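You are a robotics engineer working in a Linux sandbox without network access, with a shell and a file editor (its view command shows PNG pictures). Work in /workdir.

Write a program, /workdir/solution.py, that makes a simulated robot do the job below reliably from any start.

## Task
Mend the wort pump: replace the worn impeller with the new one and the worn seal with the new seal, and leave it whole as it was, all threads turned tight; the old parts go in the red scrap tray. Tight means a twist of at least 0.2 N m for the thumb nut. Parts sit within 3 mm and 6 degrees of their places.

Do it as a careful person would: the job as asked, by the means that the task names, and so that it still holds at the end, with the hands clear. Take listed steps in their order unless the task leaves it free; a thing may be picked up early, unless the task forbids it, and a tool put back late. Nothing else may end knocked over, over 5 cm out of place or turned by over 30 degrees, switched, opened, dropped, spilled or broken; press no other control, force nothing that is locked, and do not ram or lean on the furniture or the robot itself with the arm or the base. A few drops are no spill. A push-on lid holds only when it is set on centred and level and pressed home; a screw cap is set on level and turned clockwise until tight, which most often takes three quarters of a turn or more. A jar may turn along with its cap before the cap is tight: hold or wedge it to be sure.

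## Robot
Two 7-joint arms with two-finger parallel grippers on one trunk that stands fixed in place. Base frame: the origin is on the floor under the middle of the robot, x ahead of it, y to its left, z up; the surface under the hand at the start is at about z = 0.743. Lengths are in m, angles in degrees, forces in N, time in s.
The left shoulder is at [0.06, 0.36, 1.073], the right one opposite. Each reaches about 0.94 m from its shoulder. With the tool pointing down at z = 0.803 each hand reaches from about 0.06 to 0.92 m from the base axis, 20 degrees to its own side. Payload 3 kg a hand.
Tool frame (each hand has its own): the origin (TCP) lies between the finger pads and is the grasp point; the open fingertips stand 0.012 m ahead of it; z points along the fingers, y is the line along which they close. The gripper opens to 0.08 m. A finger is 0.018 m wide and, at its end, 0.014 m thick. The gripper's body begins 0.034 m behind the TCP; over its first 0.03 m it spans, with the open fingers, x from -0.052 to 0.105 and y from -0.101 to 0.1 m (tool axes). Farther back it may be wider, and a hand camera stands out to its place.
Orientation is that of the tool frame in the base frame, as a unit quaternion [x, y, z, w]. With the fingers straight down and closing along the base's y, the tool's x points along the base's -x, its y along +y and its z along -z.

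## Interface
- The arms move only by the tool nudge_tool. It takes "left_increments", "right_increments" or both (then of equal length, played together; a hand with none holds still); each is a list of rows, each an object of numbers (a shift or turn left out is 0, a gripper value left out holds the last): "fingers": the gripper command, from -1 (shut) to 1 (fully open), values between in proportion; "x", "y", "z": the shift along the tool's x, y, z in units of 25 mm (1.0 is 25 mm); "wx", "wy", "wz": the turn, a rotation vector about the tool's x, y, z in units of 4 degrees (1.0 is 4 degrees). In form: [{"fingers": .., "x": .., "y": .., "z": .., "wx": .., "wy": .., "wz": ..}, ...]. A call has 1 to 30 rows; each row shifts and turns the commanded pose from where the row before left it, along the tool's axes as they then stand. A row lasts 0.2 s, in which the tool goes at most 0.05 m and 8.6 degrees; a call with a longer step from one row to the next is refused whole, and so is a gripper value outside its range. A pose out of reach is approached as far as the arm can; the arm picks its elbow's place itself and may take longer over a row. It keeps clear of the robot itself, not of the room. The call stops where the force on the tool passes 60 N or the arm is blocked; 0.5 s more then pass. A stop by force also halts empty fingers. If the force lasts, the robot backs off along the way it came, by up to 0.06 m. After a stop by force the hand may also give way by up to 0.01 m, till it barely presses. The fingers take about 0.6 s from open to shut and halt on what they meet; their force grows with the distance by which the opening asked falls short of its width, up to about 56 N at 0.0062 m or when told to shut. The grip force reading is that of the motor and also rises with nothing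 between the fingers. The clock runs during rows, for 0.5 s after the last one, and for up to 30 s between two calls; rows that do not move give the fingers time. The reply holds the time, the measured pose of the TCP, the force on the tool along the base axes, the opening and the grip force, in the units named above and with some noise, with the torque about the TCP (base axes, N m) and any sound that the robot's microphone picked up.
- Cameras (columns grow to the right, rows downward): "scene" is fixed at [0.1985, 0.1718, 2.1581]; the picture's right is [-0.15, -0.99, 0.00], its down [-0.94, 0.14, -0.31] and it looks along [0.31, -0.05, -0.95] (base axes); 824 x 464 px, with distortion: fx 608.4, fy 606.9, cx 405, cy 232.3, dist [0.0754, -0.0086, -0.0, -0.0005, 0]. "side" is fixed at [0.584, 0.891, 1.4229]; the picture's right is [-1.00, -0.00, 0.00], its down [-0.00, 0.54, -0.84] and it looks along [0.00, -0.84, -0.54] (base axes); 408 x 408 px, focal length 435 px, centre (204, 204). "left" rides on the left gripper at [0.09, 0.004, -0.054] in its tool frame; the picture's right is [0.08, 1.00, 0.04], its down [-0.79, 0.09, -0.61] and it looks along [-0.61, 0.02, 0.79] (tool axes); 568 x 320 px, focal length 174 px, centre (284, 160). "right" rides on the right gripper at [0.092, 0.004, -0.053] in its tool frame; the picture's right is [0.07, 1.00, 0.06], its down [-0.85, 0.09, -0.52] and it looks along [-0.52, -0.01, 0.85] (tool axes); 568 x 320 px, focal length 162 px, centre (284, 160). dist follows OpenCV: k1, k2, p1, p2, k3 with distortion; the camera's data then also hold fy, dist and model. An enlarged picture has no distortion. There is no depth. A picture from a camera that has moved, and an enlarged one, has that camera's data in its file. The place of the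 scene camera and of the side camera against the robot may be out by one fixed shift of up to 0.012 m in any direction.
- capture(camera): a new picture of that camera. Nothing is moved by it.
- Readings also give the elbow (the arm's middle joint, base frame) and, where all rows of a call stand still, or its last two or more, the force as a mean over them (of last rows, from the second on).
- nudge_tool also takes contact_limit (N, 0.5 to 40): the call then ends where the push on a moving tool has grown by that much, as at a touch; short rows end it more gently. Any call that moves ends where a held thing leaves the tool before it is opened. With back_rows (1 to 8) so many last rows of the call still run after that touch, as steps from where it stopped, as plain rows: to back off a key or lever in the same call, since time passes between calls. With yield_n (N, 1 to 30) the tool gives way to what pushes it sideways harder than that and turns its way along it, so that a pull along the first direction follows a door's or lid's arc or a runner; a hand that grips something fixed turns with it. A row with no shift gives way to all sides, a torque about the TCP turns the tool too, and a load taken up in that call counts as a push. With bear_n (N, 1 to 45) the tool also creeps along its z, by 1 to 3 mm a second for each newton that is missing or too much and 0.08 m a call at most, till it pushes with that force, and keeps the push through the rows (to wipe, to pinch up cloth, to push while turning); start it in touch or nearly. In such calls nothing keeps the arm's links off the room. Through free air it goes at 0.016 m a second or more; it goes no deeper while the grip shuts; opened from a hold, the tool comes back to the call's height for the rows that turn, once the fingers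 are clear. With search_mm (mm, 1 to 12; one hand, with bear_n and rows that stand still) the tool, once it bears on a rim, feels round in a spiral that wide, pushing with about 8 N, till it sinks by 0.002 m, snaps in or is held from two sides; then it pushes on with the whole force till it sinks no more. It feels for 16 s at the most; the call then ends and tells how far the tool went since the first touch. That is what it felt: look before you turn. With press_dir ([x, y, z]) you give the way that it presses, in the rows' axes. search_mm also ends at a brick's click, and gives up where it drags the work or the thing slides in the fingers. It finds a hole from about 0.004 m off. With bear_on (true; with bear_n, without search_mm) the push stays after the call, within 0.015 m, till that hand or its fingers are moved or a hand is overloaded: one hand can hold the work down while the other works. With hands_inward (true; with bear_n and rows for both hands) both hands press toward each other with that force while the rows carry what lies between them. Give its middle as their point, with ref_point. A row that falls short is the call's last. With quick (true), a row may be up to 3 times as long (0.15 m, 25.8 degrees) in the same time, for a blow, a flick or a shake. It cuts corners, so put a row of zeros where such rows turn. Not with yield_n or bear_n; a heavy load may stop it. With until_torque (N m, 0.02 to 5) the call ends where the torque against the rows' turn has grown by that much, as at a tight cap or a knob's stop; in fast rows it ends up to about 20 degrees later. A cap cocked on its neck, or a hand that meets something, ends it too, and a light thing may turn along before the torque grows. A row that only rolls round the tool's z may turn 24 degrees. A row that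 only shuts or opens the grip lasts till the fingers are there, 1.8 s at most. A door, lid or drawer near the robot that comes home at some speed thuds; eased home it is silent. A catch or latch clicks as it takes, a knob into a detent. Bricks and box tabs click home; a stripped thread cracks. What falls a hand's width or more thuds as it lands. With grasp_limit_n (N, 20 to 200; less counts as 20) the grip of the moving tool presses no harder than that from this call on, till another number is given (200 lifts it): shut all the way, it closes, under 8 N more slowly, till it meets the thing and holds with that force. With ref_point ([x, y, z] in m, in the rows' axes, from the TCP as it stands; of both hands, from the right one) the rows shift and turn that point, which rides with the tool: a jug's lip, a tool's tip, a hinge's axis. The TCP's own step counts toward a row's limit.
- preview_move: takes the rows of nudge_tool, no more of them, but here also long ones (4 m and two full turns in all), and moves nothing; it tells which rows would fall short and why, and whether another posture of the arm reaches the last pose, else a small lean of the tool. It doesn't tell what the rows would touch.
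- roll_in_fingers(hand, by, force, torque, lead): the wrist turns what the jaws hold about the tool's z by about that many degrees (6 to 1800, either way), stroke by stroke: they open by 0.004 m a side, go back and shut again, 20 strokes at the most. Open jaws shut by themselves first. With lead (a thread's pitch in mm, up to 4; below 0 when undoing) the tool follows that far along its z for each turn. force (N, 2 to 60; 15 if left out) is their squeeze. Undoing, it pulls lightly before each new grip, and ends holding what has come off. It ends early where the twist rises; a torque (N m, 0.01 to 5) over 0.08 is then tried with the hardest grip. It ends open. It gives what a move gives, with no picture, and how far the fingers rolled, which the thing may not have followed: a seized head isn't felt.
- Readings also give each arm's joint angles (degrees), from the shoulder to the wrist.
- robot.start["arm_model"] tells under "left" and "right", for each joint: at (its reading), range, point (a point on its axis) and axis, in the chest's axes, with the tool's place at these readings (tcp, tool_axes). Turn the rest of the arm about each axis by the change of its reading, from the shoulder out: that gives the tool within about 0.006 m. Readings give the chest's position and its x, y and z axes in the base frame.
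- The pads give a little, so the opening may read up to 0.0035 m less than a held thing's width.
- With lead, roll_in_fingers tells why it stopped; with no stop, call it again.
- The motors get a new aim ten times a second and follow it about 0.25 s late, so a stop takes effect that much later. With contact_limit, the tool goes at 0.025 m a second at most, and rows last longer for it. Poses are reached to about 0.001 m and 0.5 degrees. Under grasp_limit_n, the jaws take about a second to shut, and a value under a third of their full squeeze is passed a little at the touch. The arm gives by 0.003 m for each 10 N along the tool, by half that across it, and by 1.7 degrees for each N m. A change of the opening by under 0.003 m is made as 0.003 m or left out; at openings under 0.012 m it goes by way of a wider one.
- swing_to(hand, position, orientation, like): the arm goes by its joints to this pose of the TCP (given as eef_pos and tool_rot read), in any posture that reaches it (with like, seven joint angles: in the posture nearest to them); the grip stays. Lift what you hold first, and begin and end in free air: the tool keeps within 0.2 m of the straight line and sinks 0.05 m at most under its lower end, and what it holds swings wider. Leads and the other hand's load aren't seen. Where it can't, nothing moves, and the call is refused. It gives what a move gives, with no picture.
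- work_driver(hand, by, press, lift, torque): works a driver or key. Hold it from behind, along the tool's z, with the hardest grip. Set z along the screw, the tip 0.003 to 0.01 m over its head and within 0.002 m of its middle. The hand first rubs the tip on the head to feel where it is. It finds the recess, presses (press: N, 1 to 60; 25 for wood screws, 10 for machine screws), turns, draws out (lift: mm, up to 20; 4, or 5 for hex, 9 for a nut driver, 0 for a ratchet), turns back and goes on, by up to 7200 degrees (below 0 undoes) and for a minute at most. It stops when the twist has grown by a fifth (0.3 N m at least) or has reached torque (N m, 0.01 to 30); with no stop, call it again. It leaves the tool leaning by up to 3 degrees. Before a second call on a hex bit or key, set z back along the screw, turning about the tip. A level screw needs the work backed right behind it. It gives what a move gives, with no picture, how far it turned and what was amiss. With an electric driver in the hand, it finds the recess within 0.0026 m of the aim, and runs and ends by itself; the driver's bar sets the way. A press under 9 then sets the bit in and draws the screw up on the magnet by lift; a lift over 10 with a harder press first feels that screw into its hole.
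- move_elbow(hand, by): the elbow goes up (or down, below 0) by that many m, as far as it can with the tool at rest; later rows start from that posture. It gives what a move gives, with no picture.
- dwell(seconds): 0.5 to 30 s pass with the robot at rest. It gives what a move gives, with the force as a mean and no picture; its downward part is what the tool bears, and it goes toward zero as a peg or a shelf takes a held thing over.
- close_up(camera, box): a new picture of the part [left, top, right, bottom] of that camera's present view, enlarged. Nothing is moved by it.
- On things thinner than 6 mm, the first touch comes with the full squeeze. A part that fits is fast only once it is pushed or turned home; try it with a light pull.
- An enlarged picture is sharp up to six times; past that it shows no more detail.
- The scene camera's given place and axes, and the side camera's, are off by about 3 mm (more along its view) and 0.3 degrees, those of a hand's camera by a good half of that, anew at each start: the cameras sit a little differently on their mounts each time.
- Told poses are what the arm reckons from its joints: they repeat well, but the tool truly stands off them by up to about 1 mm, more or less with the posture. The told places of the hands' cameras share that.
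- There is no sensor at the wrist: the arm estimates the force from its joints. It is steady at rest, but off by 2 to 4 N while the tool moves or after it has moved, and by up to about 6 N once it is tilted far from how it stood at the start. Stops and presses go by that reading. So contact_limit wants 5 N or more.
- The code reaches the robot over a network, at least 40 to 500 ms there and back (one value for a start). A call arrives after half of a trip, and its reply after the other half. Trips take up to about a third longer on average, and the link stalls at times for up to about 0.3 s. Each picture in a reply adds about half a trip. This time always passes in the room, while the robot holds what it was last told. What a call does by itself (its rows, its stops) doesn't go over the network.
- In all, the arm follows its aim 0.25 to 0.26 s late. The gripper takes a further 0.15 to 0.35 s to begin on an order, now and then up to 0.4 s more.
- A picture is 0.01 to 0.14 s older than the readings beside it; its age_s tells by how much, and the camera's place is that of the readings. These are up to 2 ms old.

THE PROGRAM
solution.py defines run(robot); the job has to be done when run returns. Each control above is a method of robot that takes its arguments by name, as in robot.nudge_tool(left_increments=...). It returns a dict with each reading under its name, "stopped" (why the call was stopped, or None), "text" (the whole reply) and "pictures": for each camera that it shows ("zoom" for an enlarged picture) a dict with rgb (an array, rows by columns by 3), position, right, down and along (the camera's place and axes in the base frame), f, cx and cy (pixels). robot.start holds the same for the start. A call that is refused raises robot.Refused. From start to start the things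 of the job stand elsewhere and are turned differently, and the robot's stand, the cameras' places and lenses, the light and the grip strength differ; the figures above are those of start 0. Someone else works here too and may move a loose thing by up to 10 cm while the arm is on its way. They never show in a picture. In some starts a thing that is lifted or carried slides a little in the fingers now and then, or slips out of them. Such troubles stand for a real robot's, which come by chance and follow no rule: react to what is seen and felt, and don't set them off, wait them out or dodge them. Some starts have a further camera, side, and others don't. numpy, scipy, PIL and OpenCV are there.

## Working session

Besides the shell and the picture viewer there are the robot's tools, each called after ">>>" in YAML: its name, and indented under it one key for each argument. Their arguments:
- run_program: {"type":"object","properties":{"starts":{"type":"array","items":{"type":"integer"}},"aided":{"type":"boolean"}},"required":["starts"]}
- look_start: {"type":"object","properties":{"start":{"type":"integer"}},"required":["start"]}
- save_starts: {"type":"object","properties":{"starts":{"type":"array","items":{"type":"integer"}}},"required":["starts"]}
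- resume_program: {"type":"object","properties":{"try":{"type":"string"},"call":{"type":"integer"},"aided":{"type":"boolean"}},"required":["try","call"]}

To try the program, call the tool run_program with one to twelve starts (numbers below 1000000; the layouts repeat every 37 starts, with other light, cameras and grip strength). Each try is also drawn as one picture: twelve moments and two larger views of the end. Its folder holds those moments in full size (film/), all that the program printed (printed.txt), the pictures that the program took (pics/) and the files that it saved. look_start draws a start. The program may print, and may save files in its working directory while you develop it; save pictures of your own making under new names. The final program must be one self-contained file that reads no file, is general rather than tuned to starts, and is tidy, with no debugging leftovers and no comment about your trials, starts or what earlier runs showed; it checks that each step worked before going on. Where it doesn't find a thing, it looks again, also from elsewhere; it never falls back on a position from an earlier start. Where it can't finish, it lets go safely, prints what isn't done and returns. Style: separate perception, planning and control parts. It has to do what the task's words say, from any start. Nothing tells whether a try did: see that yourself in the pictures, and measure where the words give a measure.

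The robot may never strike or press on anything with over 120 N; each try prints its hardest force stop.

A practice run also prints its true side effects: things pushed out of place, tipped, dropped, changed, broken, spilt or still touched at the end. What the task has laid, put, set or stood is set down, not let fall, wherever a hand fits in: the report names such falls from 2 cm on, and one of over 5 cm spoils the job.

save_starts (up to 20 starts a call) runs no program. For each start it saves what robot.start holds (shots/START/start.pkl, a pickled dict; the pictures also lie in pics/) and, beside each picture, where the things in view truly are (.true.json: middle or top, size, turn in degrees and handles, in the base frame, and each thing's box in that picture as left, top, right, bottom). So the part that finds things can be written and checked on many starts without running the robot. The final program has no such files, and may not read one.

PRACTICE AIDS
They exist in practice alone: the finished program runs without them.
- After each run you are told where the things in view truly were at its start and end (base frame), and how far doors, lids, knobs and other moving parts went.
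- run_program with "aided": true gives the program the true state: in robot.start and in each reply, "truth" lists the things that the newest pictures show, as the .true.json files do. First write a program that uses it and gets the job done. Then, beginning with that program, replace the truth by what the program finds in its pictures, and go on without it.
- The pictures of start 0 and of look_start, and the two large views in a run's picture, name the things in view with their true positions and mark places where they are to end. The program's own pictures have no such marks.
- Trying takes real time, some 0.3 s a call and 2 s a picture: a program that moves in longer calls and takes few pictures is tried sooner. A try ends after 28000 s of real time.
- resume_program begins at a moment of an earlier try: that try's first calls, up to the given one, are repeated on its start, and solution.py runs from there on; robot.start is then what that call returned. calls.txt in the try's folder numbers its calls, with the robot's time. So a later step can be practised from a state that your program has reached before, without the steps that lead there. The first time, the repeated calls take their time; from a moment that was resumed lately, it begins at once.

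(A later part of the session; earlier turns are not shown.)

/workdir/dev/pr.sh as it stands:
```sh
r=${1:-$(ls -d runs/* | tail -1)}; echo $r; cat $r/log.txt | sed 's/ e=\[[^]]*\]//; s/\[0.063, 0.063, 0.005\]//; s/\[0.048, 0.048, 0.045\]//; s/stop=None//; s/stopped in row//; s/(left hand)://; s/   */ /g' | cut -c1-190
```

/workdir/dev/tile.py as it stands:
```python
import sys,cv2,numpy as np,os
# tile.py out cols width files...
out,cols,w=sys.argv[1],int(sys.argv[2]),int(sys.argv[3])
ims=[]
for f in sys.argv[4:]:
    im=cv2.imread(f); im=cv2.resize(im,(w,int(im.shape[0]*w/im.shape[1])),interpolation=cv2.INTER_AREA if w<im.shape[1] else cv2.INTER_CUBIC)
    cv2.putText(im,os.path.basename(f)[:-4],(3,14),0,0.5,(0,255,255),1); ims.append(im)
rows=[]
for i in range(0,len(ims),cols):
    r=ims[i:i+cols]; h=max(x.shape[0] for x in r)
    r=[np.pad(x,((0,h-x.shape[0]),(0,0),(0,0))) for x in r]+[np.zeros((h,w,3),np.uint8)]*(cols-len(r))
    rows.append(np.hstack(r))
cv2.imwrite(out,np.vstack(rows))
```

View /workdir/view/a.png

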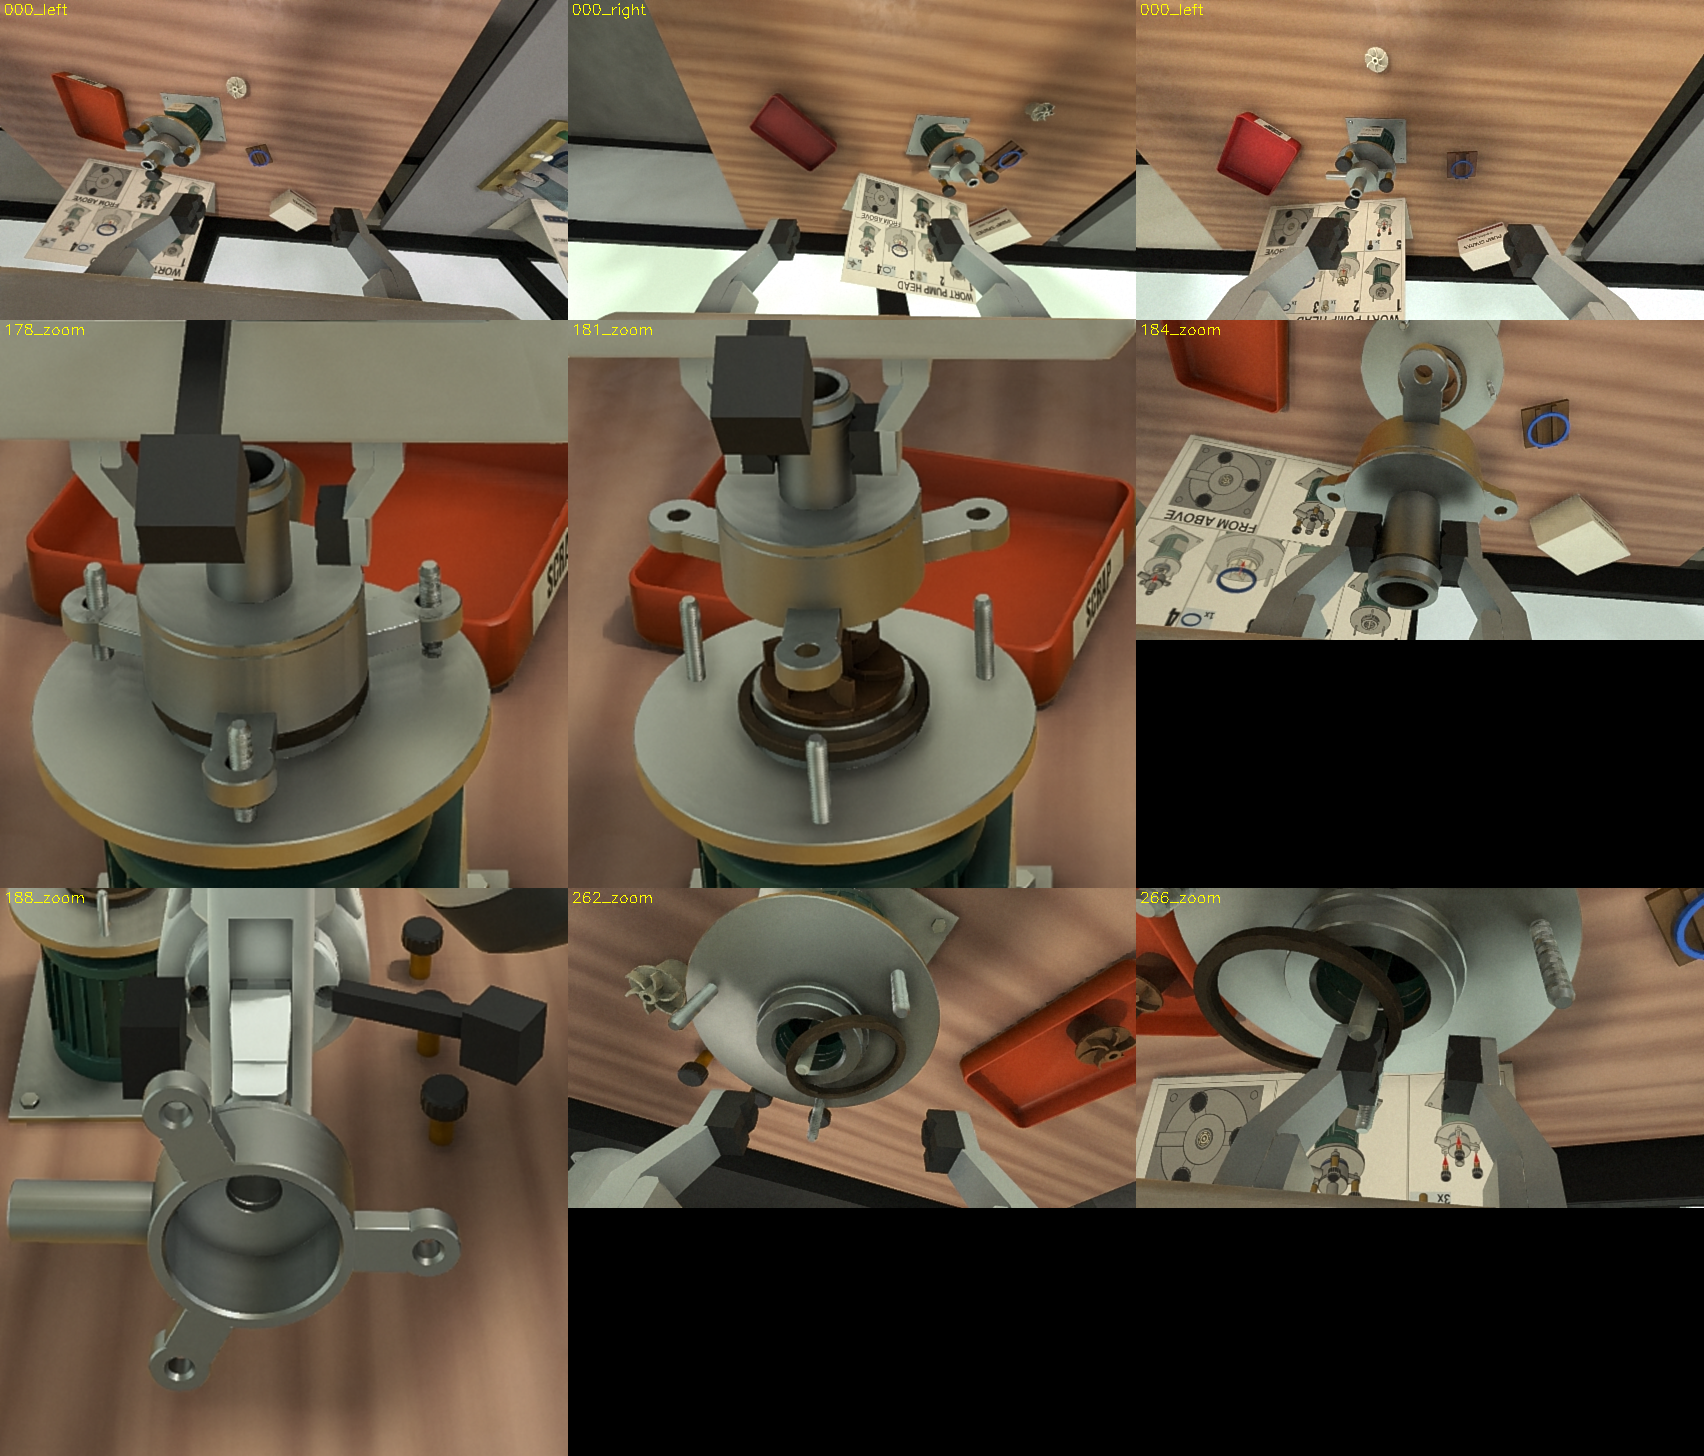

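```bash
cd /workdir && cat > src/1_head.py <<'EOF'
"""Mend the wort pump: new impeller and seal in, worn ones in the scrap tray, cover back on and nuts tight.

After the model of the work come four parts: perception (pictures to places), planning (places to hand poses),
control (hand poses to robot calls) and the job, which strings them together and checks each step.
Lengths are in m and angles in degrees, in the robot's base frame.
"""
from collections import namedtuple

import cv2
import numpy as np
from scipy import ndimage
from scipy.optimize import least_squares
from scipy.spatial.transform import Rotation

# ======================================================================================================
# Model
# ======================================================================================================

# The pump at scale 1; the scale is measured. *_Z are heights over the table.
FLANGE_R, FLANGE_Z, PLATE_R = 0.063, 0.1295, 0.09
SEAT_Z, SPIGOT_R, SPIGOT_Z, PIN_Z = 0.1343, 0.0247, 0.143, 0.156
STUD_CIRCLE, STUD_ANGLES, STUD_Z = 0.0514, np.array([180, 65, -65]), 0.160
IMPELLER_Z, COVER_Z, INLET_R = 0.157, 0.2058, 0.0115
NUT_SEATED_Z, NUT_ENTERED_Z, PITCH = 0.189, 0.195, 0.001

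# Each kind of part at scale 1: its size, how wide it is between the fingers and how far below its top it is taken.
Kind = namedtuple('Kind', 'radius height grip_width grip_depth')
NUT = Kind(0.0136, 0.0412, 0.0272, 0.002)
COVER = Kind(0.073, 0.0665, 0.021, 0.0152)
IMPELLER = Kind(0.0226, 0.043, 0.044, 0.0015)
SEAL = Kind(0.030, 0.005, 0.005, -0.0078)

# The surroundings, which do not scale.
ROUGH_TABLE_Z = 0.743
REST_H, TRAY_FLOOR, TRAY_H = 0.016, 0.005, 0.033

FINGERTIP = 0.012      # how far the fingertips stand ahead of the TCP
SIDES = ('left', 'right')
UP = np.array([0.0, 0.0, 1.0])

# A hand pose: the TCP, the turn about the vertical and the lean about the fingers' closing line.
Pose = namedtuple('Pose', 'pos yaw lean')
# The scrap tray: the middle of its floor, the heading of its long side and its size.
Tray = namedtuple('Tray', 'middle yaw length width')


class Trouble(Exception):
    """A step did not work."""


class Pump:
    """The fixed body of the pump: the foot of its axis, its scale and the heading of the cover's outlet."""

    def __init__(self, foot, scale, outlet):
        self.foot, self.scale, self.outlet = foot, scale, outlet

    def axis(self, height):
        return self.foot + height * self.scale * UP

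    def studs(self, height):
        return self.axis(height) + STUD_CIRCLE * self.scale * heading(self.outlet + STUD_ANGLES)


class Part:
    """A loose part as last known: the middle of its top, its own upward axis and its turn about that."""

    def __init__(self, name, kind, scale, top, yaw=0.0):
        self.name, self.kind, self.scale = name, kind, scale
        self.radius, self.height, self.grip_width, self.grip_depth = (scale * size for size in kind)
        self.top, self.axis, self.yaw = top, UP, yaw

    @property
    def foot(self):
        return self.top - self.height * self.axis

    @property
    def tilt(self):
        return float(np.degrees(np.arccos(np.clip(self.axis[2], -1, 1))))


def heading(angle):
    """Level unit vectors at these angles from the x axis."""
    angle = np.radians(angle)
    return np.stack([np.cos(angle), np.sin(angle), np.zeros_like(angle)], axis=-1)


def bearing(vector):
    return float(np.degrees(np.arctan2(vector[1], vector[0])))


def wrap(angle, period=360):
    return (angle + period / 2) % period - period / 2


def unit(vectors):
    return vectors / np.linalg.norm(vectors, axis=-1, keepdims=True)


def at(point, z):
    """The point at height z over or under this one."""
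    return np.array([point[0], point[1], z])


def apart(a, b):
    """Level distance."""
    return np.linalg.norm(np.asarray(a)[..., :2] - np.asarray(b)[..., :2], axis=-1)


def tool_axes(pose):
    return Rotation.from_euler('ZY', [pose.yaw, -pose.lean], degrees=True).as_matrix() @ np.diag([-1.0, 1.0, -1.0])


def shifted(pose, by):
    return pose._replace(pos=pose.pos + by)


def raised(pose, by):
    return shifted(pose, by * UP)


def line(start, end, step, turn):
    """Evenly spaced poses after start, up to end, no more than step and turn apart."""
    count = max(np.linalg.norm(end.pos - start.pos) / step, np.hypot(end.yaw - start.yaw, end.lean - start.lean) / turn)
    shares = np.linspace(0, 1, int(np.ceil(max(count, 1))) + 1)[1:]
    return [Pose(*(a + (b - a) * share for a, b in zip(start, end))) for share in shares]


EOF
cat > src/3_plan.py <<'EOF'
# ======================================================================================================
# Planning
# ======================================================================================================

ARM_SPAN, WRIST_BACK, WRIST_ASIDE = 0.713, 0.207, 0.088
YAW_RANGE = {'left': (-190, 100), 'right': (-100, 190)}     # from the bearing of the hand off its shoulder

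# The hand as balls (x, y, z, radius) in its tool frame: palm, plug, camera with its bracket, and neck.
HAND_BALLS = np.array([(x, y, -0.052, 0.018) for x in (-0.008, 0.008) for y in np.linspace(-0.084, 0.084, 9)]
                      + [(-0.032, 0, -0.075, 0.02), (0.089, 0, -0.062, 0.027), (0.05, 0, -0.085, 0.02),
                         (0, 0, -0.13, 0.055), (0, 0, -0.2, 0.06)])


class Bench:
    """What is known of the table and the things on it. Obstacles are posts: upright cylinders (x, y, top, radius)."""

    def __init__(self, pump, tray, parts, spots, clutter):
        self.pump, self.tray, self.parts = pump, tray, parts
        self.spots = spots          # places on the table, well inside its edges
        self.clutter = clutter      # posts of the things that are no part of the job

    @property
    def table_z(self):
        return self.pump.foot[2]

    def posts(self, without=None):
        pump, tray = self.pump, self.tray
        posts = [(*pump.axis(STUD_Z), FLANGE_R * pump.scale), (*pump.axis(0.012), PLATE_R * pump.scale)]
        along, across = (tray.length / 2 - 0.003) * heading(tray.yaw), (tray.width / 2 - 0.003) * heading(tray.yaw + 90)
        for wall, run in ((along, across), (-along, across), (across, along), (-across, along)):
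            posts += [(*at(tray.middle + wall + share * run, self.table_z + TRAY_H), 0.004)
                      for share in np.linspace(-1, 1, 15)]
        for part in self.parts:
            if part is not without and part.kind is COVER:
                posts += [(*part.top, INLET_R * part.scale), (*part.top - 0.036 * part.scale * UP, part.radius)]
            elif part is not without:
                posts.append((*part.top, part.radius))
        return np.vstack([posts, self.clutter])


class Hold:
    """How a part sits in a hand."""

    def __init__(self, part, pose):
        self.part, self.pose = part, pose
        self.offset, self.axis, self.yaw = part.top - pose.pos, part.axis, part.yaw

    def pose_for(self, top, yaw):
        """The hand pose with this yaw that brings the part's top there."""
        turn = Rotation.from_euler('z', yaw - self.pose.yaw, degrees=True)
        return Pose(top - turn.apply(self.offset), yaw, self.pose.lean)

    def placed(self, pose):
        """The part's top, axis and yaw with the hand at this pose."""
        turn = tool_axes(pose) @ tool_axes(self.pose).T
        return pose.pos + turn @ self.offset, turn @ self.axis, self.yaw + pose.yaw - self.pose.yaw

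    def balls(self, pose):
        """Balls round the part's lower rim."""
        rim = self.placed(pose)[0] - (self.part.height - 0.005) * UP
        rim = rim + (self.part.radius - 0.005) * heading(np.arange(0, 360, 30))
        return np.column_stack([rim, np.full(len(rim), 0.005)])


class Reach:
    """Where one arm can go and what room it takes."""

    def __init__(self, side, shoulder):
        self.side, self.shoulder = side, shoulder

    def wrist(self, pose):
        along = tool_axes(pose)[:, 2]
        neck = pose.pos - WRIST_BACK * along
        inward = self.shoulder - neck
        return neck + WRIST_ASIDE * unit(inward - (inward @ along) * along)

    def slack(self, pose):
        """How much farther the arm could stretch."""
        return ARM_SPAN - np.linalg.norm(self.wrist(pose) - self.shoulder)

    def yaws(self, point, period, phase=0.0):
        """The yaws, whole periods from phase, that the wrist can take at this point."""
        low, high = bearing(point - self.shoulder) + np.array(YAW_RANGE[self.side])
        return np.arange(low + (phase - low) % period, high, period)

    def strain(self, pose):
        """From 0 with the wrist in the middle of its turn to 1 at either end."""
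        low, high = YAW_RANGE[self.side]
        return abs(2 * (pose.yaw - bearing(pose.pos - self.shoulder)) - low - high) / (high - low)

    def nearest(self, pose):
        """The pose drawn level toward the shoulder until it is in reach."""
        return shifted(pose, 1.05 * min(self.slack(pose), 0) * heading(bearing(pose.pos - self.shoulder)))

    def balls(self, pose, opening=None, hold=None):
        """The hand and wrist as balls in the base frame; with the fingers if an opening is given, and with the load."""
        local = HAND_BALLS
        if opening is not None:
            local = np.vstack([local] + [[(0, sign * (opening / 2 + 0.008), 0.002, 0.01),
                                          (0, sign * (opening / 2 + 0.015), -0.022, 0.013)] for sign in (-1, 1)])
        wrist = self.wrist(pose)
        bulge = wrist + 0.075 * heading(bearing(wrist - self.shoulder) + 90)
        balls = [np.column_stack([pose.pos + local[:, :3] @ tool_axes(pose).T, local[:, 3]]),
                 [(*wrist, 0.06), (*bulge, 0.058)]]
        return np.vstack(balls + ([hold.balls(pose)] if hold else []))

    def rest(self):
        """A pose beside the work, out of the scene camera's way."""
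        return Pose(self.shoulder + [0.22, 0.24 * np.sign(self.shoulder[1]), 0.05], 0.0, 0.0)


def gap(balls, posts):
    """The least distance between any ball and any post; below 0 where they overlap."""
    out = apart(balls[:, None], posts) - posts[:, 3]
    up = balls[:, None, 2] - posts[:, 2]
    distance = np.where((out > 0) & (up > 0), np.hypot(out, up), np.maximum(out, up))
    return float((distance - balls[:, None, 3]).min())


def best_pose(reach, poses, posts, opening, hold=None, cost=None, enough=0.025):
    """Of the poses in reach and clear of the posts, the one with enough room and the least cost; else None."""
    cost = cost or reach.strain
    rated = [(gap(reach.balls(pose, opening, hold), posts), pose) for pose in poses if reach.slack(pose) >= 0]
    rated = [(min(room, enough) - 0.01 * cost(pose), pose) for room, pose in rated if room > 0.002]
    return max(rated, key=lambda entry: entry[0])[1] if rated else None


def plan_path(reach, start, goal, bench, hold=None):
    """The corners of a way up, across and down, no higher than is needed to clear everything."""
    posts = bench.posts(without=hold and hold.part)
    hang = max(FINGERTIP, hold.part.height - hold.offset[2] if hold else 0)
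    lowest = max(start.pos[2], goal.pos[2])
    if apart(start.pos, goal.pos) > 0.03:
        lowest = max(lowest, bench.table_z + 0.09 + hang)
    for z in np.arange(lowest, max(lowest, bench.table_z + 0.27 + hang) + 0.01, 0.01):
        over = [reach.nearest(pose._replace(pos=at(pose.pos, z))) for pose in (start, goal)]
        if all(gap(reach.balls(pose, 0.05, hold), posts) > 0.018 for pose in line(*over, 0.02, 12)[:-1]):
            break
    return over + [goal]


def opening_for(part):
    return 0.02 if part.kind is SEAL else part.grip_width + 0.018


def grip_poses(reach, part, lean):
    """The ways to take an upright part: a seal by its wall, an impeller by two vane tips, the others by the top."""
    point = part.top - part.grip_depth * UP
    if part.kind is SEAL:
        wall = part.radius - part.grip_width / 2
        return [Pose(point + wall * heading(yaw + quarter), yaw, lean)
                for yaw in reach.yaws(point, 15) for quarter in (-90, 90)]
    period, phase = (60, part.yaw + 90) if part.kind is IMPELLER else (15, part.yaw)
    return [Pose(point, yaw, lean) for yaw in reach.yaws(point, period, phase)]


def plan_grip(reaches, part, bench, cost=None):
    """Which arm takes a part off the table, and how: upright if it can be, and by the first arm if that can."""
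    posts = bench.posts(without=part)
    for lean in (0, 12, 22, 32, 42):
        for reach in reaches:
            poses = [pose for signed in {lean, -lean} for pose in grip_poses(reach, part, signed)]
            pose = best_pose(reach, poses, posts, opening_for(part), cost=cost)
            if pose:
                return reach, pose
    raise Trouble(f'no hand can get at the {part.name}')


def plan_spot(reaches, part, bench):
    """A roomy place on the table, near the pump, where all these arms can easily take the part."""
    posts = bench.posts(without=part)
    room = (apart(bench.spots[:, None], posts) - posts[:, 3]).min(axis=1) - part.radius
    distance = np.array([apart(bench.spots, reach.shoulder) for reach in reaches])
    slack = np.minimum(ARM_SPAN + WRIST_ASIDE - 0.01 - distance, distance - 0.28).min(axis=0)
    merit = np.minimum(room, 0.085) + 0.5 * np.minimum(slack, 0.1) - 0.15 * apart(bench.spots, bench.pump.foot)
    merit[(room < 0.015) | (slack < 0.04)] = -np.inf
    if not np.isfinite(merit).any():
        raise Trouble(f'no room to put the {part.name} down')
    return at(bench.spots[merit.argmax()], bench.table_z)


def plan_set_down(reach, hold, places, bench, opening):
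    """The hand pose that stands the held part on one of these places, with little turning; else None."""
    poses = [hold.pose_for(place + hold.part.height * UP, yaw)
             for place in places for yaw in reach.yaws(place, 15, hold.pose.yaw)]
    return best_pose(reach, poses, bench.posts(without=hold.part), opening, hold,
                     cost=lambda pose: abs(pose.yaw - hold.pose.yaw) / 360, enough=0.015)


def tray_places(tray):
    """Places in either half of the tray."""
    return [tray.middle + along * tray.length * heading(tray.yaw) + across * heading(tray.yaw + 90)
            for along in (-0.24, 0.24) for across in (0, -0.009, 0.009)]


def plan_strokes(reach, nut, bench):
    """The lean, and the lowest and highest yaw, for turning a nut on its stud.

    The strokes end where the fingers have room to open beside the inlet.
    """
    posts = bench.posts(without=nut)
    radial = bearing(nut.top - bench.pump.foot)
    yaws = reach.yaws(nut.top, 5)
    can_open = np.abs(wrap(yaws - radial, 180)) <= 52
    options = []
    for lean in (0, 4, -4, 7, -7, 10, -10, 13, -13, 16, -16):
        poses = [Pose(nut.top - nut.grip_depth * UP, yaw, lean) for yaw in yaws]
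        runs, count = ndimage.label([reach.slack(raised(pose, 0.02)) >= 0 and gap(reach.balls(pose), posts) > 0.003
                                     for pose in poses])
        ends = [yaws[(runs == run + 1) & can_open] for run in range(count)]
        options += [(np.ptp(end) - 5 * abs(lean), lean, end[0], end[-1]) for end in ends if len(end) > 8]
        if options and max(options)[0] > 170:
            break
    if not options:
        raise Trouble(f'the {nut.name} is out of reach')
    return max(options)[1:]


EOF
cat > src/4_control.py <<'EOF'
# ======================================================================================================
# Control
# ======================================================================================================

FULL_GRIP = 200
TOUCH = 7       # the push that counts as a touch, in N


class Link:
    """Passes calls to the robot and keeps the newest readings."""

    def __init__(self, robot):
        self.robot, self.readings = robot, dict(robot.start)

    def call(self, name, **arguments):
        try:
            reply = getattr(self.robot, name)(**arguments)
        except self.robot.Refused as refusal:
            raise Trouble(f'{name} was refused: {refusal}') from refusal
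        self.readings.update(reply)
        return reply


class Arm:
    """Moves one hand. Rows add to the commanded pose, which is not read out, so it is tracked here as the aim."""

    def __init__(self, link, side):
        self.link, self.side = link, side
        chest = np.array(link.readings['chest position'])
        self.reach = Reach(side, chest + link.readings['arm_model'][side]['point'][0])
        self.hold = None
        self._free_moves = 1
        self.take_aim()

    def _read(self, name):
        return np.array(self.link.readings[f'{self.side}_{name}'], float)

    pos = property(lambda self: self._read('eef_pos'))
    axes = property(lambda self: Rotation.from_quat(self._read('tool_rot')).as_matrix())
    width = property(lambda self: float(self._read('width')))
    force = property(lambda self: self._read('ft_force'))
    twist = property(lambda self: self._read('torque')[2])

    @property
    def pose(self):
        """The measured pose; the last joint tells which whole turn the yaw is in."""
        axes = self.axes
        roll = self._read('joint angles')[6] * (1 if self.side == 'left' else -1)
        rough = bearing(self.pos - self.reach.shoulder) + roll
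        return Pose(self.pos, rough + wrap(bearing(axes[:, 1]) - 90 - rough), np.degrees(np.arcsin(-axes[2, 0])))

    def take_aim(self):
        """Reckon the next move from where the hand is measured to be."""
        self.aim, self._aim_axes = self.pose, self.axes
        if abs(self.aim.lean) < 2:
            self.aim = self.aim._replace(lean=0.0)

    def _trim_aim(self):
        """In free air the hand stands at its aim, give or take friction: average that out over the moves."""
        error = self.pos - self.aim.pos
        self._free_moves = 1 if np.linalg.norm(error) > 0.002 else min(self._free_moves + 1, 8)
        turn = Rotation.from_matrix(self._aim_axes.T @ self.axes).as_rotvec()
        self.aim = shifted(self.aim, error / self._free_moves)
        self._aim_axes = self._aim_axes @ Rotation.from_rotvec(turn / self._free_moves).as_matrix()

    def nudge(self, rows, **options):
        return self.link.call('nudge_tool', **{f'{self.side}_increments': rows}, **options)['stopped']

    def follow(self, poses, opening=None, **limits):
        """Go through the poses, a row each. Returns why the hand stopped short, or None."""
        for first in range(0, len(poses), 30):
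            rows, pos, axes = [], self.aim.pos, self._aim_axes
            for pose in poses[first:first + 30]:
                shift = axes.T @ (pose.pos - pos) / 0.025
                turn = Rotation.from_matrix(axes.T @ tool_axes(pose)).as_rotvec(degrees=True) / 4
                rows.append(dict(zip(('x', 'y', 'z', 'wx', 'wy', 'wz'), np.round([*shift, *turn], 6).tolist())))
                pos, axes = pose.pos, tool_axes(pose)
            if opening is not None:
                rows[0]['fingers'] = self._fingers(opening)
            stopped = self.nudge(rows, **limits)
            if stopped and "row's line" in stopped and np.linalg.norm(pos - self.aim.pos) > 0.001:
                way = unit(pos - self.aim.pos)
                self.aim = shifted(self.aim, way * (way @ (self.pos - self.aim.pos)))
            elif stopped:
                self.take_aim()
                self._free_moves = 0
            if stopped:
                return stopped
            self.aim, self._aim_axes = pose, axes
        return None

    def move(self, pose, step=0.01, turn=8, **options):
        return self.follow(line(self.aim, pose, step, turn), **options)

    def fly(self, corners, opening=None):
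        """Go quickly through free air from corner to corner."""
        poses = []
        for start, end in zip([self.aim] + corners, corners):
            poses += line(start, end, 0.04 if end.pos[2] > start.pos[2] - 0.001 else 0.03, 8)
        stopped = self.follow(poses, opening)
        if stopped:
            raise Trouble(f'the {self.side} hand was stopped on its way: {stopped}')
        self._trim_aim()

    def creep(self, pose, limit=TOUCH):
        """Go slowly toward the pose. Returns whether something was met."""
        return bool(self.move(pose, step=0.004, contact_limit=limit))

    def roll(self, yaw, rise=0.0, **limits):
        """Turn about the vertical, rising evenly. Returns why the hand stopped short, or None."""
        end = raised(self.aim, rise)._replace(yaw=yaw)
        if self.aim.lean:
            return self.move(end, **limits)
        return self.follow([self.aim] + line(self.aim, end, 0.01, 22.5), **limits)

    def push(self, depth):
        """Aim this far below the present aim (above it if negative). Returns how far the hand stays behind."""
        self.move(raised(self.aim, -depth), step=0.003)
        return abs(self.pos[2] - self.aim.pos[2])

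    def ease(self):
        """Stop pushing or pulling."""
        self.move(self.aim._replace(pos=at(self.aim.pos, self.pos[2])))

    def feel_for_hole(self, force, reach_mm):
        """Bear down and feel round in a spiral until the held part sinks."""
        down = -self.axes[2]
        self.nudge([{'x': 0.0}] * 2, bear_n=force, search_mm=reach_mm, press_dir=down.tolist())
        self.take_aim()
        self._free_moves = 0

    @staticmethod
    def _fingers(opening):
        return float(np.clip(opening / 0.04 - 1, -1, 1))

    def open(self, opening):
        self.nudge([{'fingers': self._fingers(opening)}], grasp_limit_n=FULL_GRIP)

    def shut(self, force=FULL_GRIP):
        """Returns the width of what is held."""
        self.nudge([{'fingers': -1.0}], grasp_limit_n=force)
        return self.width


class Camera:
    """Takes pictures with the scene camera, or with the one on an arm's hand."""

    def __init__(self, link, name, arm=None):
        self.link, self.name, self.arm = link, name, arm
        self.error = np.zeros(3)        # true place less told place; of a hand's camera, in tool axes
        self._first = View(link.robot.start['pictures'][name])
        self._first_frame = self._frame()

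    def _frame(self):
        return (self.arm.pos, self.arm.axes) if self.arm else (np.zeros(3), np.eye(3))

    def _view(self, picture):
        pos, axes = self._frame()
        return View(picture, axes @ self.error, (pos, axes, self.arm.width) if self.arm else None)

    def whole(self):
        return self._view(self.link.call('capture', camera=self.name)['pictures'][self.name])

    def close(self, point, radius):
        """An enlarged view of what lies within radius of the point."""
        (pos, axes), (first_pos, first_axes) = self._frame(), self._first_frame
        point = first_pos + first_axes @ axes.T @ (point - pos)
        size = np.array(self._first.rgb.shape[1::-1])
        half = np.minimum(max(radius * self._first.focal[0] / max(self._first.depth(point), 0.01), size[1] / 12), size / 2)
        middle = np.clip(self._first.pixels(point), half, size - half)
        box = np.round([*(middle - half), *(middle + half)]).astype(int).tolist()
        return self._view(self.link.call('close_up', camera=self.name, box=box)['pictures']['zoom'])


EOF
cat > src/2a_view.py <<'EOF'
# ======================================================================================================
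# Perception
# ======================================================================================================

class View:
    """A picture with its camera's geometry. hand is the TCP, tool axes and opening of the hand that took it."""

    def __init__(self, picture, error=0.0, hand=None):
        self.rgb = np.asarray(picture['rgb'], np.float32)
        self.place = np.asarray(picture['position']) + error
        self.axes = np.array([picture['right'], picture['down'], picture['along']])
        self.focal = np.array([picture['f'], picture.get('fy', picture['f'])])
        self.centre = np.array([picture['cx'], picture['cy']]) - 0.5
        self.dist = np.array(picture.get('dist', np.zeros(5)), float)
        self.hand = hand

    def depth(self, points):
        return (points - self.place) @ self.axes[2]

    def pixels(self, points):
        local = (points - self.place) @ self.axes.T
        x, y = (local[..., i] / np.maximum(local[..., 2], 1e-3) for i in (0, 1))
        k1, k2, p1, p2, k3 = self.dist
        r2 = np.minimum(x * x + y * y, 1.5)
        radial = 1 + k1 * r2 + k2 * r2 ** 2 + k3 * r2 ** 3
        bent = [x * radial + 2 * p1 * x * y + p2 * (r2 + 2 * x * x), y * radial + p1 * (r2 + 2 * y * y) + 2 * p2 * x * y]
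        return np.stack(bent, axis=-1) * self.focal + self.centre

    def at_height(self, point, z):
        """Where the line of sight through the point has this height."""
        return self.place + (point - self.place) * (z - self.place[2]) / (point[2] - self.place[2])


EOF
cat > dev/devhead.py <<'EOF'

# ---- development only
import pickle, builtins
np.set_printoptions(suppress=True, precision=4, linewidth=200)
_log = open('log.txt', 'w')
def log(*a):
    _log.write(' '.join(str(x) for x in a) + '\n'); _log.flush()
TRUTH = {}; FRESH = set(); CALLS = [0]
def note(rep):
    tr = rep.get('truth')
    if tr:
        if isinstance(tr, dict): tr = tr.get('things', [])
        new = {}
        for t in tr: new.setdefault(t['name'], []).append(t)
        TRUTH.update(new); FRESH.clear(); FRESH.update(new)
_call = Link.call
def call(self, name, **k):
    rep = _call(self, name, **k); note(rep); CALLS[0] += 1
    return rep
Link.call = call
_n = [0]
def keep(tag, view, **extra):
    d = dict(view.__dict__); d['rgb'] = cv2.imencode('.png', view.rgb.astype(np.uint8))[1]
    pickle.dump(dict(view=d, truth={k: TRUTH[k] for k in TRUTH}, fresh=set(FRESH), call=CALLS[0], **extra), open('v%03d_%s.pkl' % (_n[0], tag.replace(' ', '_')), 'wb')); _n[0] += 1
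def true_top(t):
    return np.array([*t['centre'][:2], t['foot_top_z'][1]])
def true_pump():
    nuts = np.array([t['centre'] for t in TRUTH['thumb nut']]); cv = TRUTH['pump cover'][0]
    table = TRUTH['new impeller'][0]['foot_top_z'][0]; k = (cv['foot_top_z'][1] - table) / COVER_Z
    foot = at((nuts - STUD_CIRCLE * k * heading(cv['yaw'] + STUD_ANGLES).mean(0)).mean(0), table)
    return Pump(foot, k, cv['yaw'])
def true_tray():
    t = TRUTH['scrap tray'][0]
    return Tray(np.array(t['top']), t['yaw'] + 90, t['size'][1], t['size'][0])
EOF
cat > dev/c1.py <<'EOF'
def run(robot):
    note(robot.start); link = Link(robot); arms = {s: Arm(link, s) for s in SIDES}
    cams = {s: Camera(link, s, arms[s]) for s in SIDES}; scene = Camera(link, 'scene')
    for s in SIDES:
        a = arms[s]; log(s, a.pose, a.link.readings[s+'_joint angles'])
        a.fly([a.reach.rest()], 0.08); log(s, a.pose, a.link.readings[s+'_joint angles'])
        for sign in (-1, 1): keep('finger_%s_%d' % (s, sign), cams[s].close(a.pos + a.axes @ [0, sign * 0.047, 0], 0.012))
        a.open(0.0); keep('shut_' + s, cams[s].close(a.pos, 0.016))
    keep('scene', scene.whole())
    pump = true_pump(); k = pump.scale
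    imp = Part('new impeller', IMPELLER, k, true_top(TRUTH['new impeller'][0])); seal = Part('new seal', SEAL, k, true_top(TRUTH['new seal'][0]))
    parts = [imp, seal, Part('cover', COVER, k, pump.axis(COVER_Z))] + [Part('nut', NUT, k, p) for p in pump.studs(NUT_SEATED_Z)]
    keep('scene_pump', scene.close(pump.axis(0.17), 0.1)); keep('scene_imp', scene.close(imp.top, 0.1)); keep('scene_seal', scene.close(seal.top, 0.1))
    bench = Bench(pump, true_tray(), parts, None, np.zeros((0, 4)))
    order = sorted(SIDES, key=lambda s: apart(pump.studs(0), arms[s].reach.shoulder).max())
    a = arms[order[0]]
    for nut in parts[3:]:
        try: log('strokes', a.side, plan_strokes(a.reach, nut, bench))
        except Trouble as t: log(t)
    yaws = a.reach.yaws(pump.foot, 120, pump.outlet + 60)
    for yaw in sorted(yaws, reverse=a.side == 'left'):
        a.fly(plan_path(a.reach, a.aim, a.reach.nearest(Pose(pump.axis(COVER_Z) + 0.07 * UP, yaw, 0)), bench), 0.08)
        keep('pump', cams[a.side].close(pump.axis(NUT_SEATED_Z), 0.065)); log('pump', a.pose, a.aim, a.force)
    for part in (seal, imp):
        reach, pose = plan_grip([arms[s].reach for s in order], part, bench)
        if reach.side != a.side:
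            a.fly(plan_path(a.reach, a.aim, a.reach.rest(), bench)); a = arms[reach.side]
        a.fly(plan_path(reach, a.aim, reach.nearest(raised(pose, 0.06)), bench), opening_for(part))
        keep(part.name, cams[a.side].close(part.top, 0.05)); keep('wide', cams[a.side].whole()); log(part.name, a.side, a.pose, a.aim, a.force, gap(reach.balls(pose, opening_for(part)), bench.posts(part)))
EOF
cat src/1_head.py src/2a_view.py src/3_plan.py src/4_control.py dev/devhead.py dev/c1.py > solution.py; python3 -m pyflakes solution.py 2>/dev/null || python3 -m py_compile solution.py
```

```text
(no output)
```

>>> run_program:
  starts: [4,21,27,31]
  aided: true

```text
start 4: the program ran to its end; ended at 58 s after 29 calls; force stops 0; side effects: none; picture: runs/031_start4/film.png
truly, at the start (base frame, m): new impeller middle [0.696, 0.104, 0.753], turned -17.0 degrees; new seal middle [0.833, 0.164, 0.749], turned 18.0 degrees; pump cover middle [0.767, -0.008, 0.9], turned -100.0 degrees; thumb nut middle [0.809, -0.031, 0.896], turned -100.0 degrees; thumb nut middle [0.777, 0.047, 0.895], turned -100.0 degrees; thumb nut middle [0.72, -0.016, 0.896], turned -100.0 degrees; worn impeller middle [0.768, -0.003, 0.864], turned -100.0 degrees; worn seal middle [0.768, -0.003, 0.865], turned -100.0 degrees; scrap tray top [0.638, -0.239, 0.736], turned -108.0 degrees
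truly, at the end (base frame, m): new impeller middle [0.696, 0.104, 0.753], turned -17.0 degrees; new seal middle [0.833, 0.164, 0.749], turned 18.0 degrees; pump cover middle [0.767, -0.008, 0.9], turned -100.0 degrees; thumb nut middle [0.809, -0.031, 0.896], turned -100.0 degrees; thumb nut middle [0.777, 0.047, 0.895], turned -100.0 degrees; thumb nut middle [0.72, -0.016, 0.896], turned -100.0 degrees; worn impeller middle [0.768, -0.003, 0.864], turned -100.0 degrees; scrap tray top [0.638, -0.239, 0.736], turned -108.0 degrees; seal rest middle [0.833, 0.162, 0.74], turned -65.0 degrees; red scrap tray middle [0.638, -0.239, 0.747], turned -108.0 degrees

start 21: the program ran to its end; ended at 32 s after 24 calls; force stops 0; side effects: none; picture: runs/031_start21/film.png
truly, at the start (base frame, m): new impeller middle [0.903, 0.298, 0.755], turned 14.0 degrees; new seal middle [0.651, 0.441, 0.753], turned 41.0 degrees; pump cover middle [0.676, 0.183, 0.896], turned -87.0 degrees; thumb nut middle [0.72, 0.17, 0.893], turned -136.0 degrees; thumb nut middle [0.673, 0.236, 0.893], turned 98.0 degrees; thumb nut middle [0.633, 0.166, 0.892], turned 133.0 degrees; worn impeller middle [0.676, 0.189, 0.861], turned -87.0 degrees; worn seal middle [0.676, 0.189, 0.862], turned -87.0 degrees; scrap tray top [0.659, -0.255, 0.739], turned -63.0 degrees; red scrap tray middle [0.659, -0.255, 0.749], turned -63.0 degrees
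truly, at the end (base frame, m): new impeller middle [0.903, 0.298, 0.755], turned 14.0 degrees; new seal middle [0.651, 0.441, 0.753], turned 41.0 degrees; pump cover middle [0.676, 0.183, 0.896], turned -87.0 degrees; thumb nut middle [0.72, 0.17, 0.893], turned -136.0 degrees; thumb nut middle [0.673, 0.236, 0.893], turned 98.0 degrees; thumb nut middle [0.633, 0.166, 0.892], turned 133.0 degrees; worn impeller middle [0.676, 0.189, 0.861], turned -87.0 degrees; scrap tray top [0.659, -0.255, 0.739], turned -63.0 degrees; seal rest middle [0.651, 0.441, 0.743], turned -47.0 degrees; leaflet middle [1.005, -0.024, 0.873], turned -101.0 degrees; spares box middle [0.986, 0.645, 0.769], turned -46.0 degrees

start 27: the program crashed; ended at 38 s after 21 calls; force stops 0; side effects: none; picture: runs/031_start27/film.png
truly, at the start (base frame, m): new impeller middle [0.858, -0.042, 0.759], turned 128.0 degrees; new seal middle [0.666, 0.319, 0.757], turned 26.0 degrees; pump cover middle [0.684, 0.067, 0.912], turned -79.0 degrees; thumb nut middle [0.733, 0.06, 0.908], turned 144.0 degrees; thumb nut middle [0.673, 0.124, 0.909], turned 48.0 degrees; thumb nut middle [0.64, 0.042, 0.909], turned -81.0 degrees; worn seal middle [0.683, 0.073, 0.876], turned -79.0 degrees; scrap tray top [0.782, -0.257, 0.741], turned -28.0 degrees
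truly, at the end (base frame, m): new impeller middle [0.858, -0.042, 0.759], turned 128.0 degrees; new seal middle [0.666, 0.319, 0.757], turned 26.0 degrees; pump cover middle [0.684, 0.067, 0.912], turned -79.0 degrees; thumb nut middle [0.733, 0.06, 0.908], turned 144.0 degrees; thumb nut middle [0.673, 0.124, 0.909], turned 48.0 degrees; thumb nut middle [0.64, 0.042, 0.909], turned -81.0 degrees; worn seal middle [0.683, 0.073, 0.876], turned -79.0 degrees; scrap tray top [0.782, -0.257, 0.741], turned -28.0 degrees; seal rest middle [0.663, 0.316, 0.745], turned -54.0 degrees; spares box middle [1.001, 0.474, 0.772], turned -74.0 degrees; leaflet middle [1.001, 0.052, 0.86], turned -78.0 degrees
Traceback (most recent call last):
  File "solution.py", line 611, in run
    reach, pose = plan_grip([arms[s].reach for s in order], part, bench)
                  ~~~~~~~~~^^^^^^^^^^^^^^^^^^^^^^^^^^^^^^^^^^^^^^^^^^^^^
  File "solution.py", line 326, in plan_grip
    raise Trouble(f'no hand can get at the {part.name}')
<run_path>.Trouble: no hand can get at the new impeller

start 31: the program ran to its end; ended at 33 s after 24 calls; force stops 0; side effects: none; picture: runs/031_start31/film.png
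truly, at the start (base frame, m): new impeller middle [0.924, 0.325, 0.753], turned -160.0 degrees; new seal middle [0.626, 0.314, 0.749], turned 28.0 degrees; pump cover middle [0.665, 0.146, 0.903], turned -79.0 degrees; thumb nut middle [0.713, 0.139, 0.899], turned 116.0 degrees; thumb nut middle [0.654, 0.202, 0.9], turned 43.0 degrees; thumb nut middle [0.622, 0.122, 0.9], turned 127.0 degrees; scrap tray top [0.649, -0.157, 0.735], turned -107.0 degrees; seal rest middle [0.63, 0.314, 0.739], turned -79.0 degrees
truly, at the end (base frame, m): new impeller middle [0.924, 0.325, 0.753], turned -160.0 degrees; new seal middle [0.626, 0.314, 0.749], turned 28.0 degrees; pump cover middle [0.665, 0.146, 0.903], turned -79.0 degrees; thumb nut middle [0.713, 0.139, 0.899], turned 116.0 degrees; thumb nut middle [0.654, 0.202, 0.9], turned 43.0 degrees; thumb nut middle [0.622, 0.122, 0.9], turned 127.0 degrees; scrap tray top [0.649, -0.157, 0.735], turned -107.0 degrees; spares box middle [0.978, 0.541, 0.766], turned -35.0 degrees; leaflet middle [1.049, 0.046, 0.861], turned -74.0 degrees; seal rest middle [0.63, 0.314, 0.739], turned -79.0 degrees
```

```bash
cd /workdir && for s in 4 27 31; do cat runs/031_start$s/log.txt | sed 's/np.float64//g; s/Pose(pos=array//g; s/\(\.[0-9]\{4\}\)[0-9]*/\1/g' | cut -c1-220; done; python3 dev/tile.py view/a.png 4 426 $(ls runs/031_start31/pics/*.png | tail -n +5)
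```

```text
left ([0.6136, 0.3134, 1.1541]), yaw=(8.8817e-15), lean=(-0.0)) [5.1, -1.2, -0.3, 107.6, 0.0, 73.6, 4.9]
left ([0.2806, 0.5996, 1.1232]), yaw=(-0.0001), lean=(0.1145)) [-16.3, -47.6, -24.9, 148.7, -18.5, 76.8, -29.3]
right ([ 0.5315, -0.1982,  1.1797]), yaw=(0.0001), lean=(0.1145)) [12.0, -11.6, 6.3, 115.5, 1.3, 75.9, 17.9]
right ([ 0.2796, -0.5995,  1.1238]), yaw=(0.1150), lean=(0.2294)) [-10.4, -49.9, -29.3, 148.3, -22.2, 78.6, -25.7]
strokes right (10, (30.0), (70.0))
strokes right (10, (-30.0), (15.0))
strokes right (0, (-35.0), (215.0))
pump ([ 0.764 , -0.0065,  1.0008]), yaw=(-40.1329), lean=(0.1863)) ([ 0.764 , -0.0065,  1.0008]), yaw=(-40.0), lean=(0.0)) [-1.  -0.6  0.4]
pump ([ 0.7634, -0.0052,  1.0006]), yaw=(80.0223), lean=(0.1332)) ([ 0.7633, -0.0051,  1.0013]), yaw=(80.0), lean=(0.0)) [-1.4 -1.5  0.7]
pump ([ 0.7633, -0.0052,  1.0009]), yaw=(200.0358), lean=(-0.0199)) ([ 0.7633, -0.0051,  1.0016]), yaw=(200.0), lean=(0.0)) [-0.3 -1.4 -0.6]
new seal left ([0.8067, 0.1653, 0.8186]), yaw=(-90.0809), lean=(-0.0809)) ([0.8064, 0.1644, 0.8193]), yaw=(-90.0), lean=(0.0)) [-0.1  1.1  1.3] 0.0342
new impeller right ([0.696 , 0.1043, 0.8318]), yaw=(-30.0177), lean=(0.0809)) ([0.696 , 0.1041, 0.8324]), yaw=(-29.9999), lean=(0.0)) [-1.7 -0.8 -0.4] 0.0030
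left ([0.5519, 0.175 , 1.2277]), yaw=(0.0001), lean=(-0.1145)) [15.0, -6.4, 5.2, 102.9, 0.7, 83.5, 20.1]
left ([0.2798, 0.6002, 1.1236]), yaw=(-0.0002), lean=(0.1145)) [-8.4, -50.6, -30.8, 148.1, -23.5, 79.2, -24.5]
right ([ 0.5697, -0.226 ,  1.1567]), yaw=(1.7763e-15), lean=(-0.0)) [9.4, -6.3, 5.1, 113.1, 0.6, 73.2, 14.3]
right ([ 0.2802, -0.6007,  1.1228]), yaw=(0.1147), lean=(0.1147)) [-13.7, -48.4, -27.0, 148.4, -20.2, 77.5, -27.9]
strokes left (0, (-210.0), (75.0))
strokes left (0, (-210.0), (35.0))
strokes left (0, (-195.0), (70.0))
pump ([0.6823, 0.0728, 1.0154]), yaw=(-18.8872), lean=(-0.1507)) ([0.6824, 0.0727, 1.0158]), yaw=(-19.0), lean=(0.0)) [ 0.3  0.8 -0.4]
pump ([0.6828, 0.073 , 1.0156]), yaw=(-139.2502), lean=(0.0675)) ([0.6826, 0.0728, 1.0159]), yaw=(-139.0), lean=(0.0)) [ 0.2  0.7 -0.7]
new seal left ([0.6867, 0.3389, 0.8271]), yaw=(-45.0279), lean=(0.1239)) ([0.6859, 0.3388, 0.827 ]), yaw=(-45.0), lean=(0.0)) [-0.3 -0.2 -0.1] 0.1151
left ([0.5277, 0.3694, 1.1503]), yaw=(1.0880e-14), lean=(-0.0)) [-0.1, -16.5, -0.9, 124.8, -0.3, 71.7, -1.0]
left ([0.2808, 0.6001, 1.122 ]), yaw=(-0.1147), lean=(0.1147)) [-17.8, -47.0, -23.9, 148.8, -17.6, 76.3, -30.4]
right ([ 0.5075, -0.109 ,  1.2001]), yaw=(-0.1145), lean=(-0.0)) [23.4, -9.0, 5.4, 109.7, 0.9, 79.2, 28.7]
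right ([ 0.2804, -0.6005,  1.1221]), yaw=(-0.1145), lean=(-0.0001)) [-2.1, -53.6, -35.0, 147.8, -27.7, 81.3, -20.1]
strokes left (0, (-130.0), (85.0))
strokes left (0, (-205.0), (35.0))
strokes left (0, (-195.0), (75.0))
pump ([0.6639, 0.1519, 1.0059]), yaw=(-18.8867), lean=(-0.3392)) ([0.6636, 0.1518, 1.006 ]), yaw=(-19.0), lean=(0.0)) [ 0.3 -1.3 -0.1]
pump ([0.6638, 0.1515, 1.0057]), yaw=(-139.1427), lean=(-0.0)) ([0.6636, 0.1517, 1.0059]), yaw=(-139.0), lean=(0.0)) [ 0.3 -2.4 -0.1]
new seal left ([0.646 , 0.3336, 0.819 ]), yaw=(-45.0285), lean=(0.1935)) ([0.6455, 0.3334, 0.8196]), yaw=(-45.0), lean=(0.0)) [ 0.  -1.   0.3] 0.0462
new impeller left ([0.9243, 0.326 , 0.8325]), yaw=(-29.9237), lean=(31.9840)) ([0.9241, 0.3252, 0.8325]), yaw=(-29.9999), lean=(32.0)) [ 1.4 -2.8  0.1] 0.0940
```

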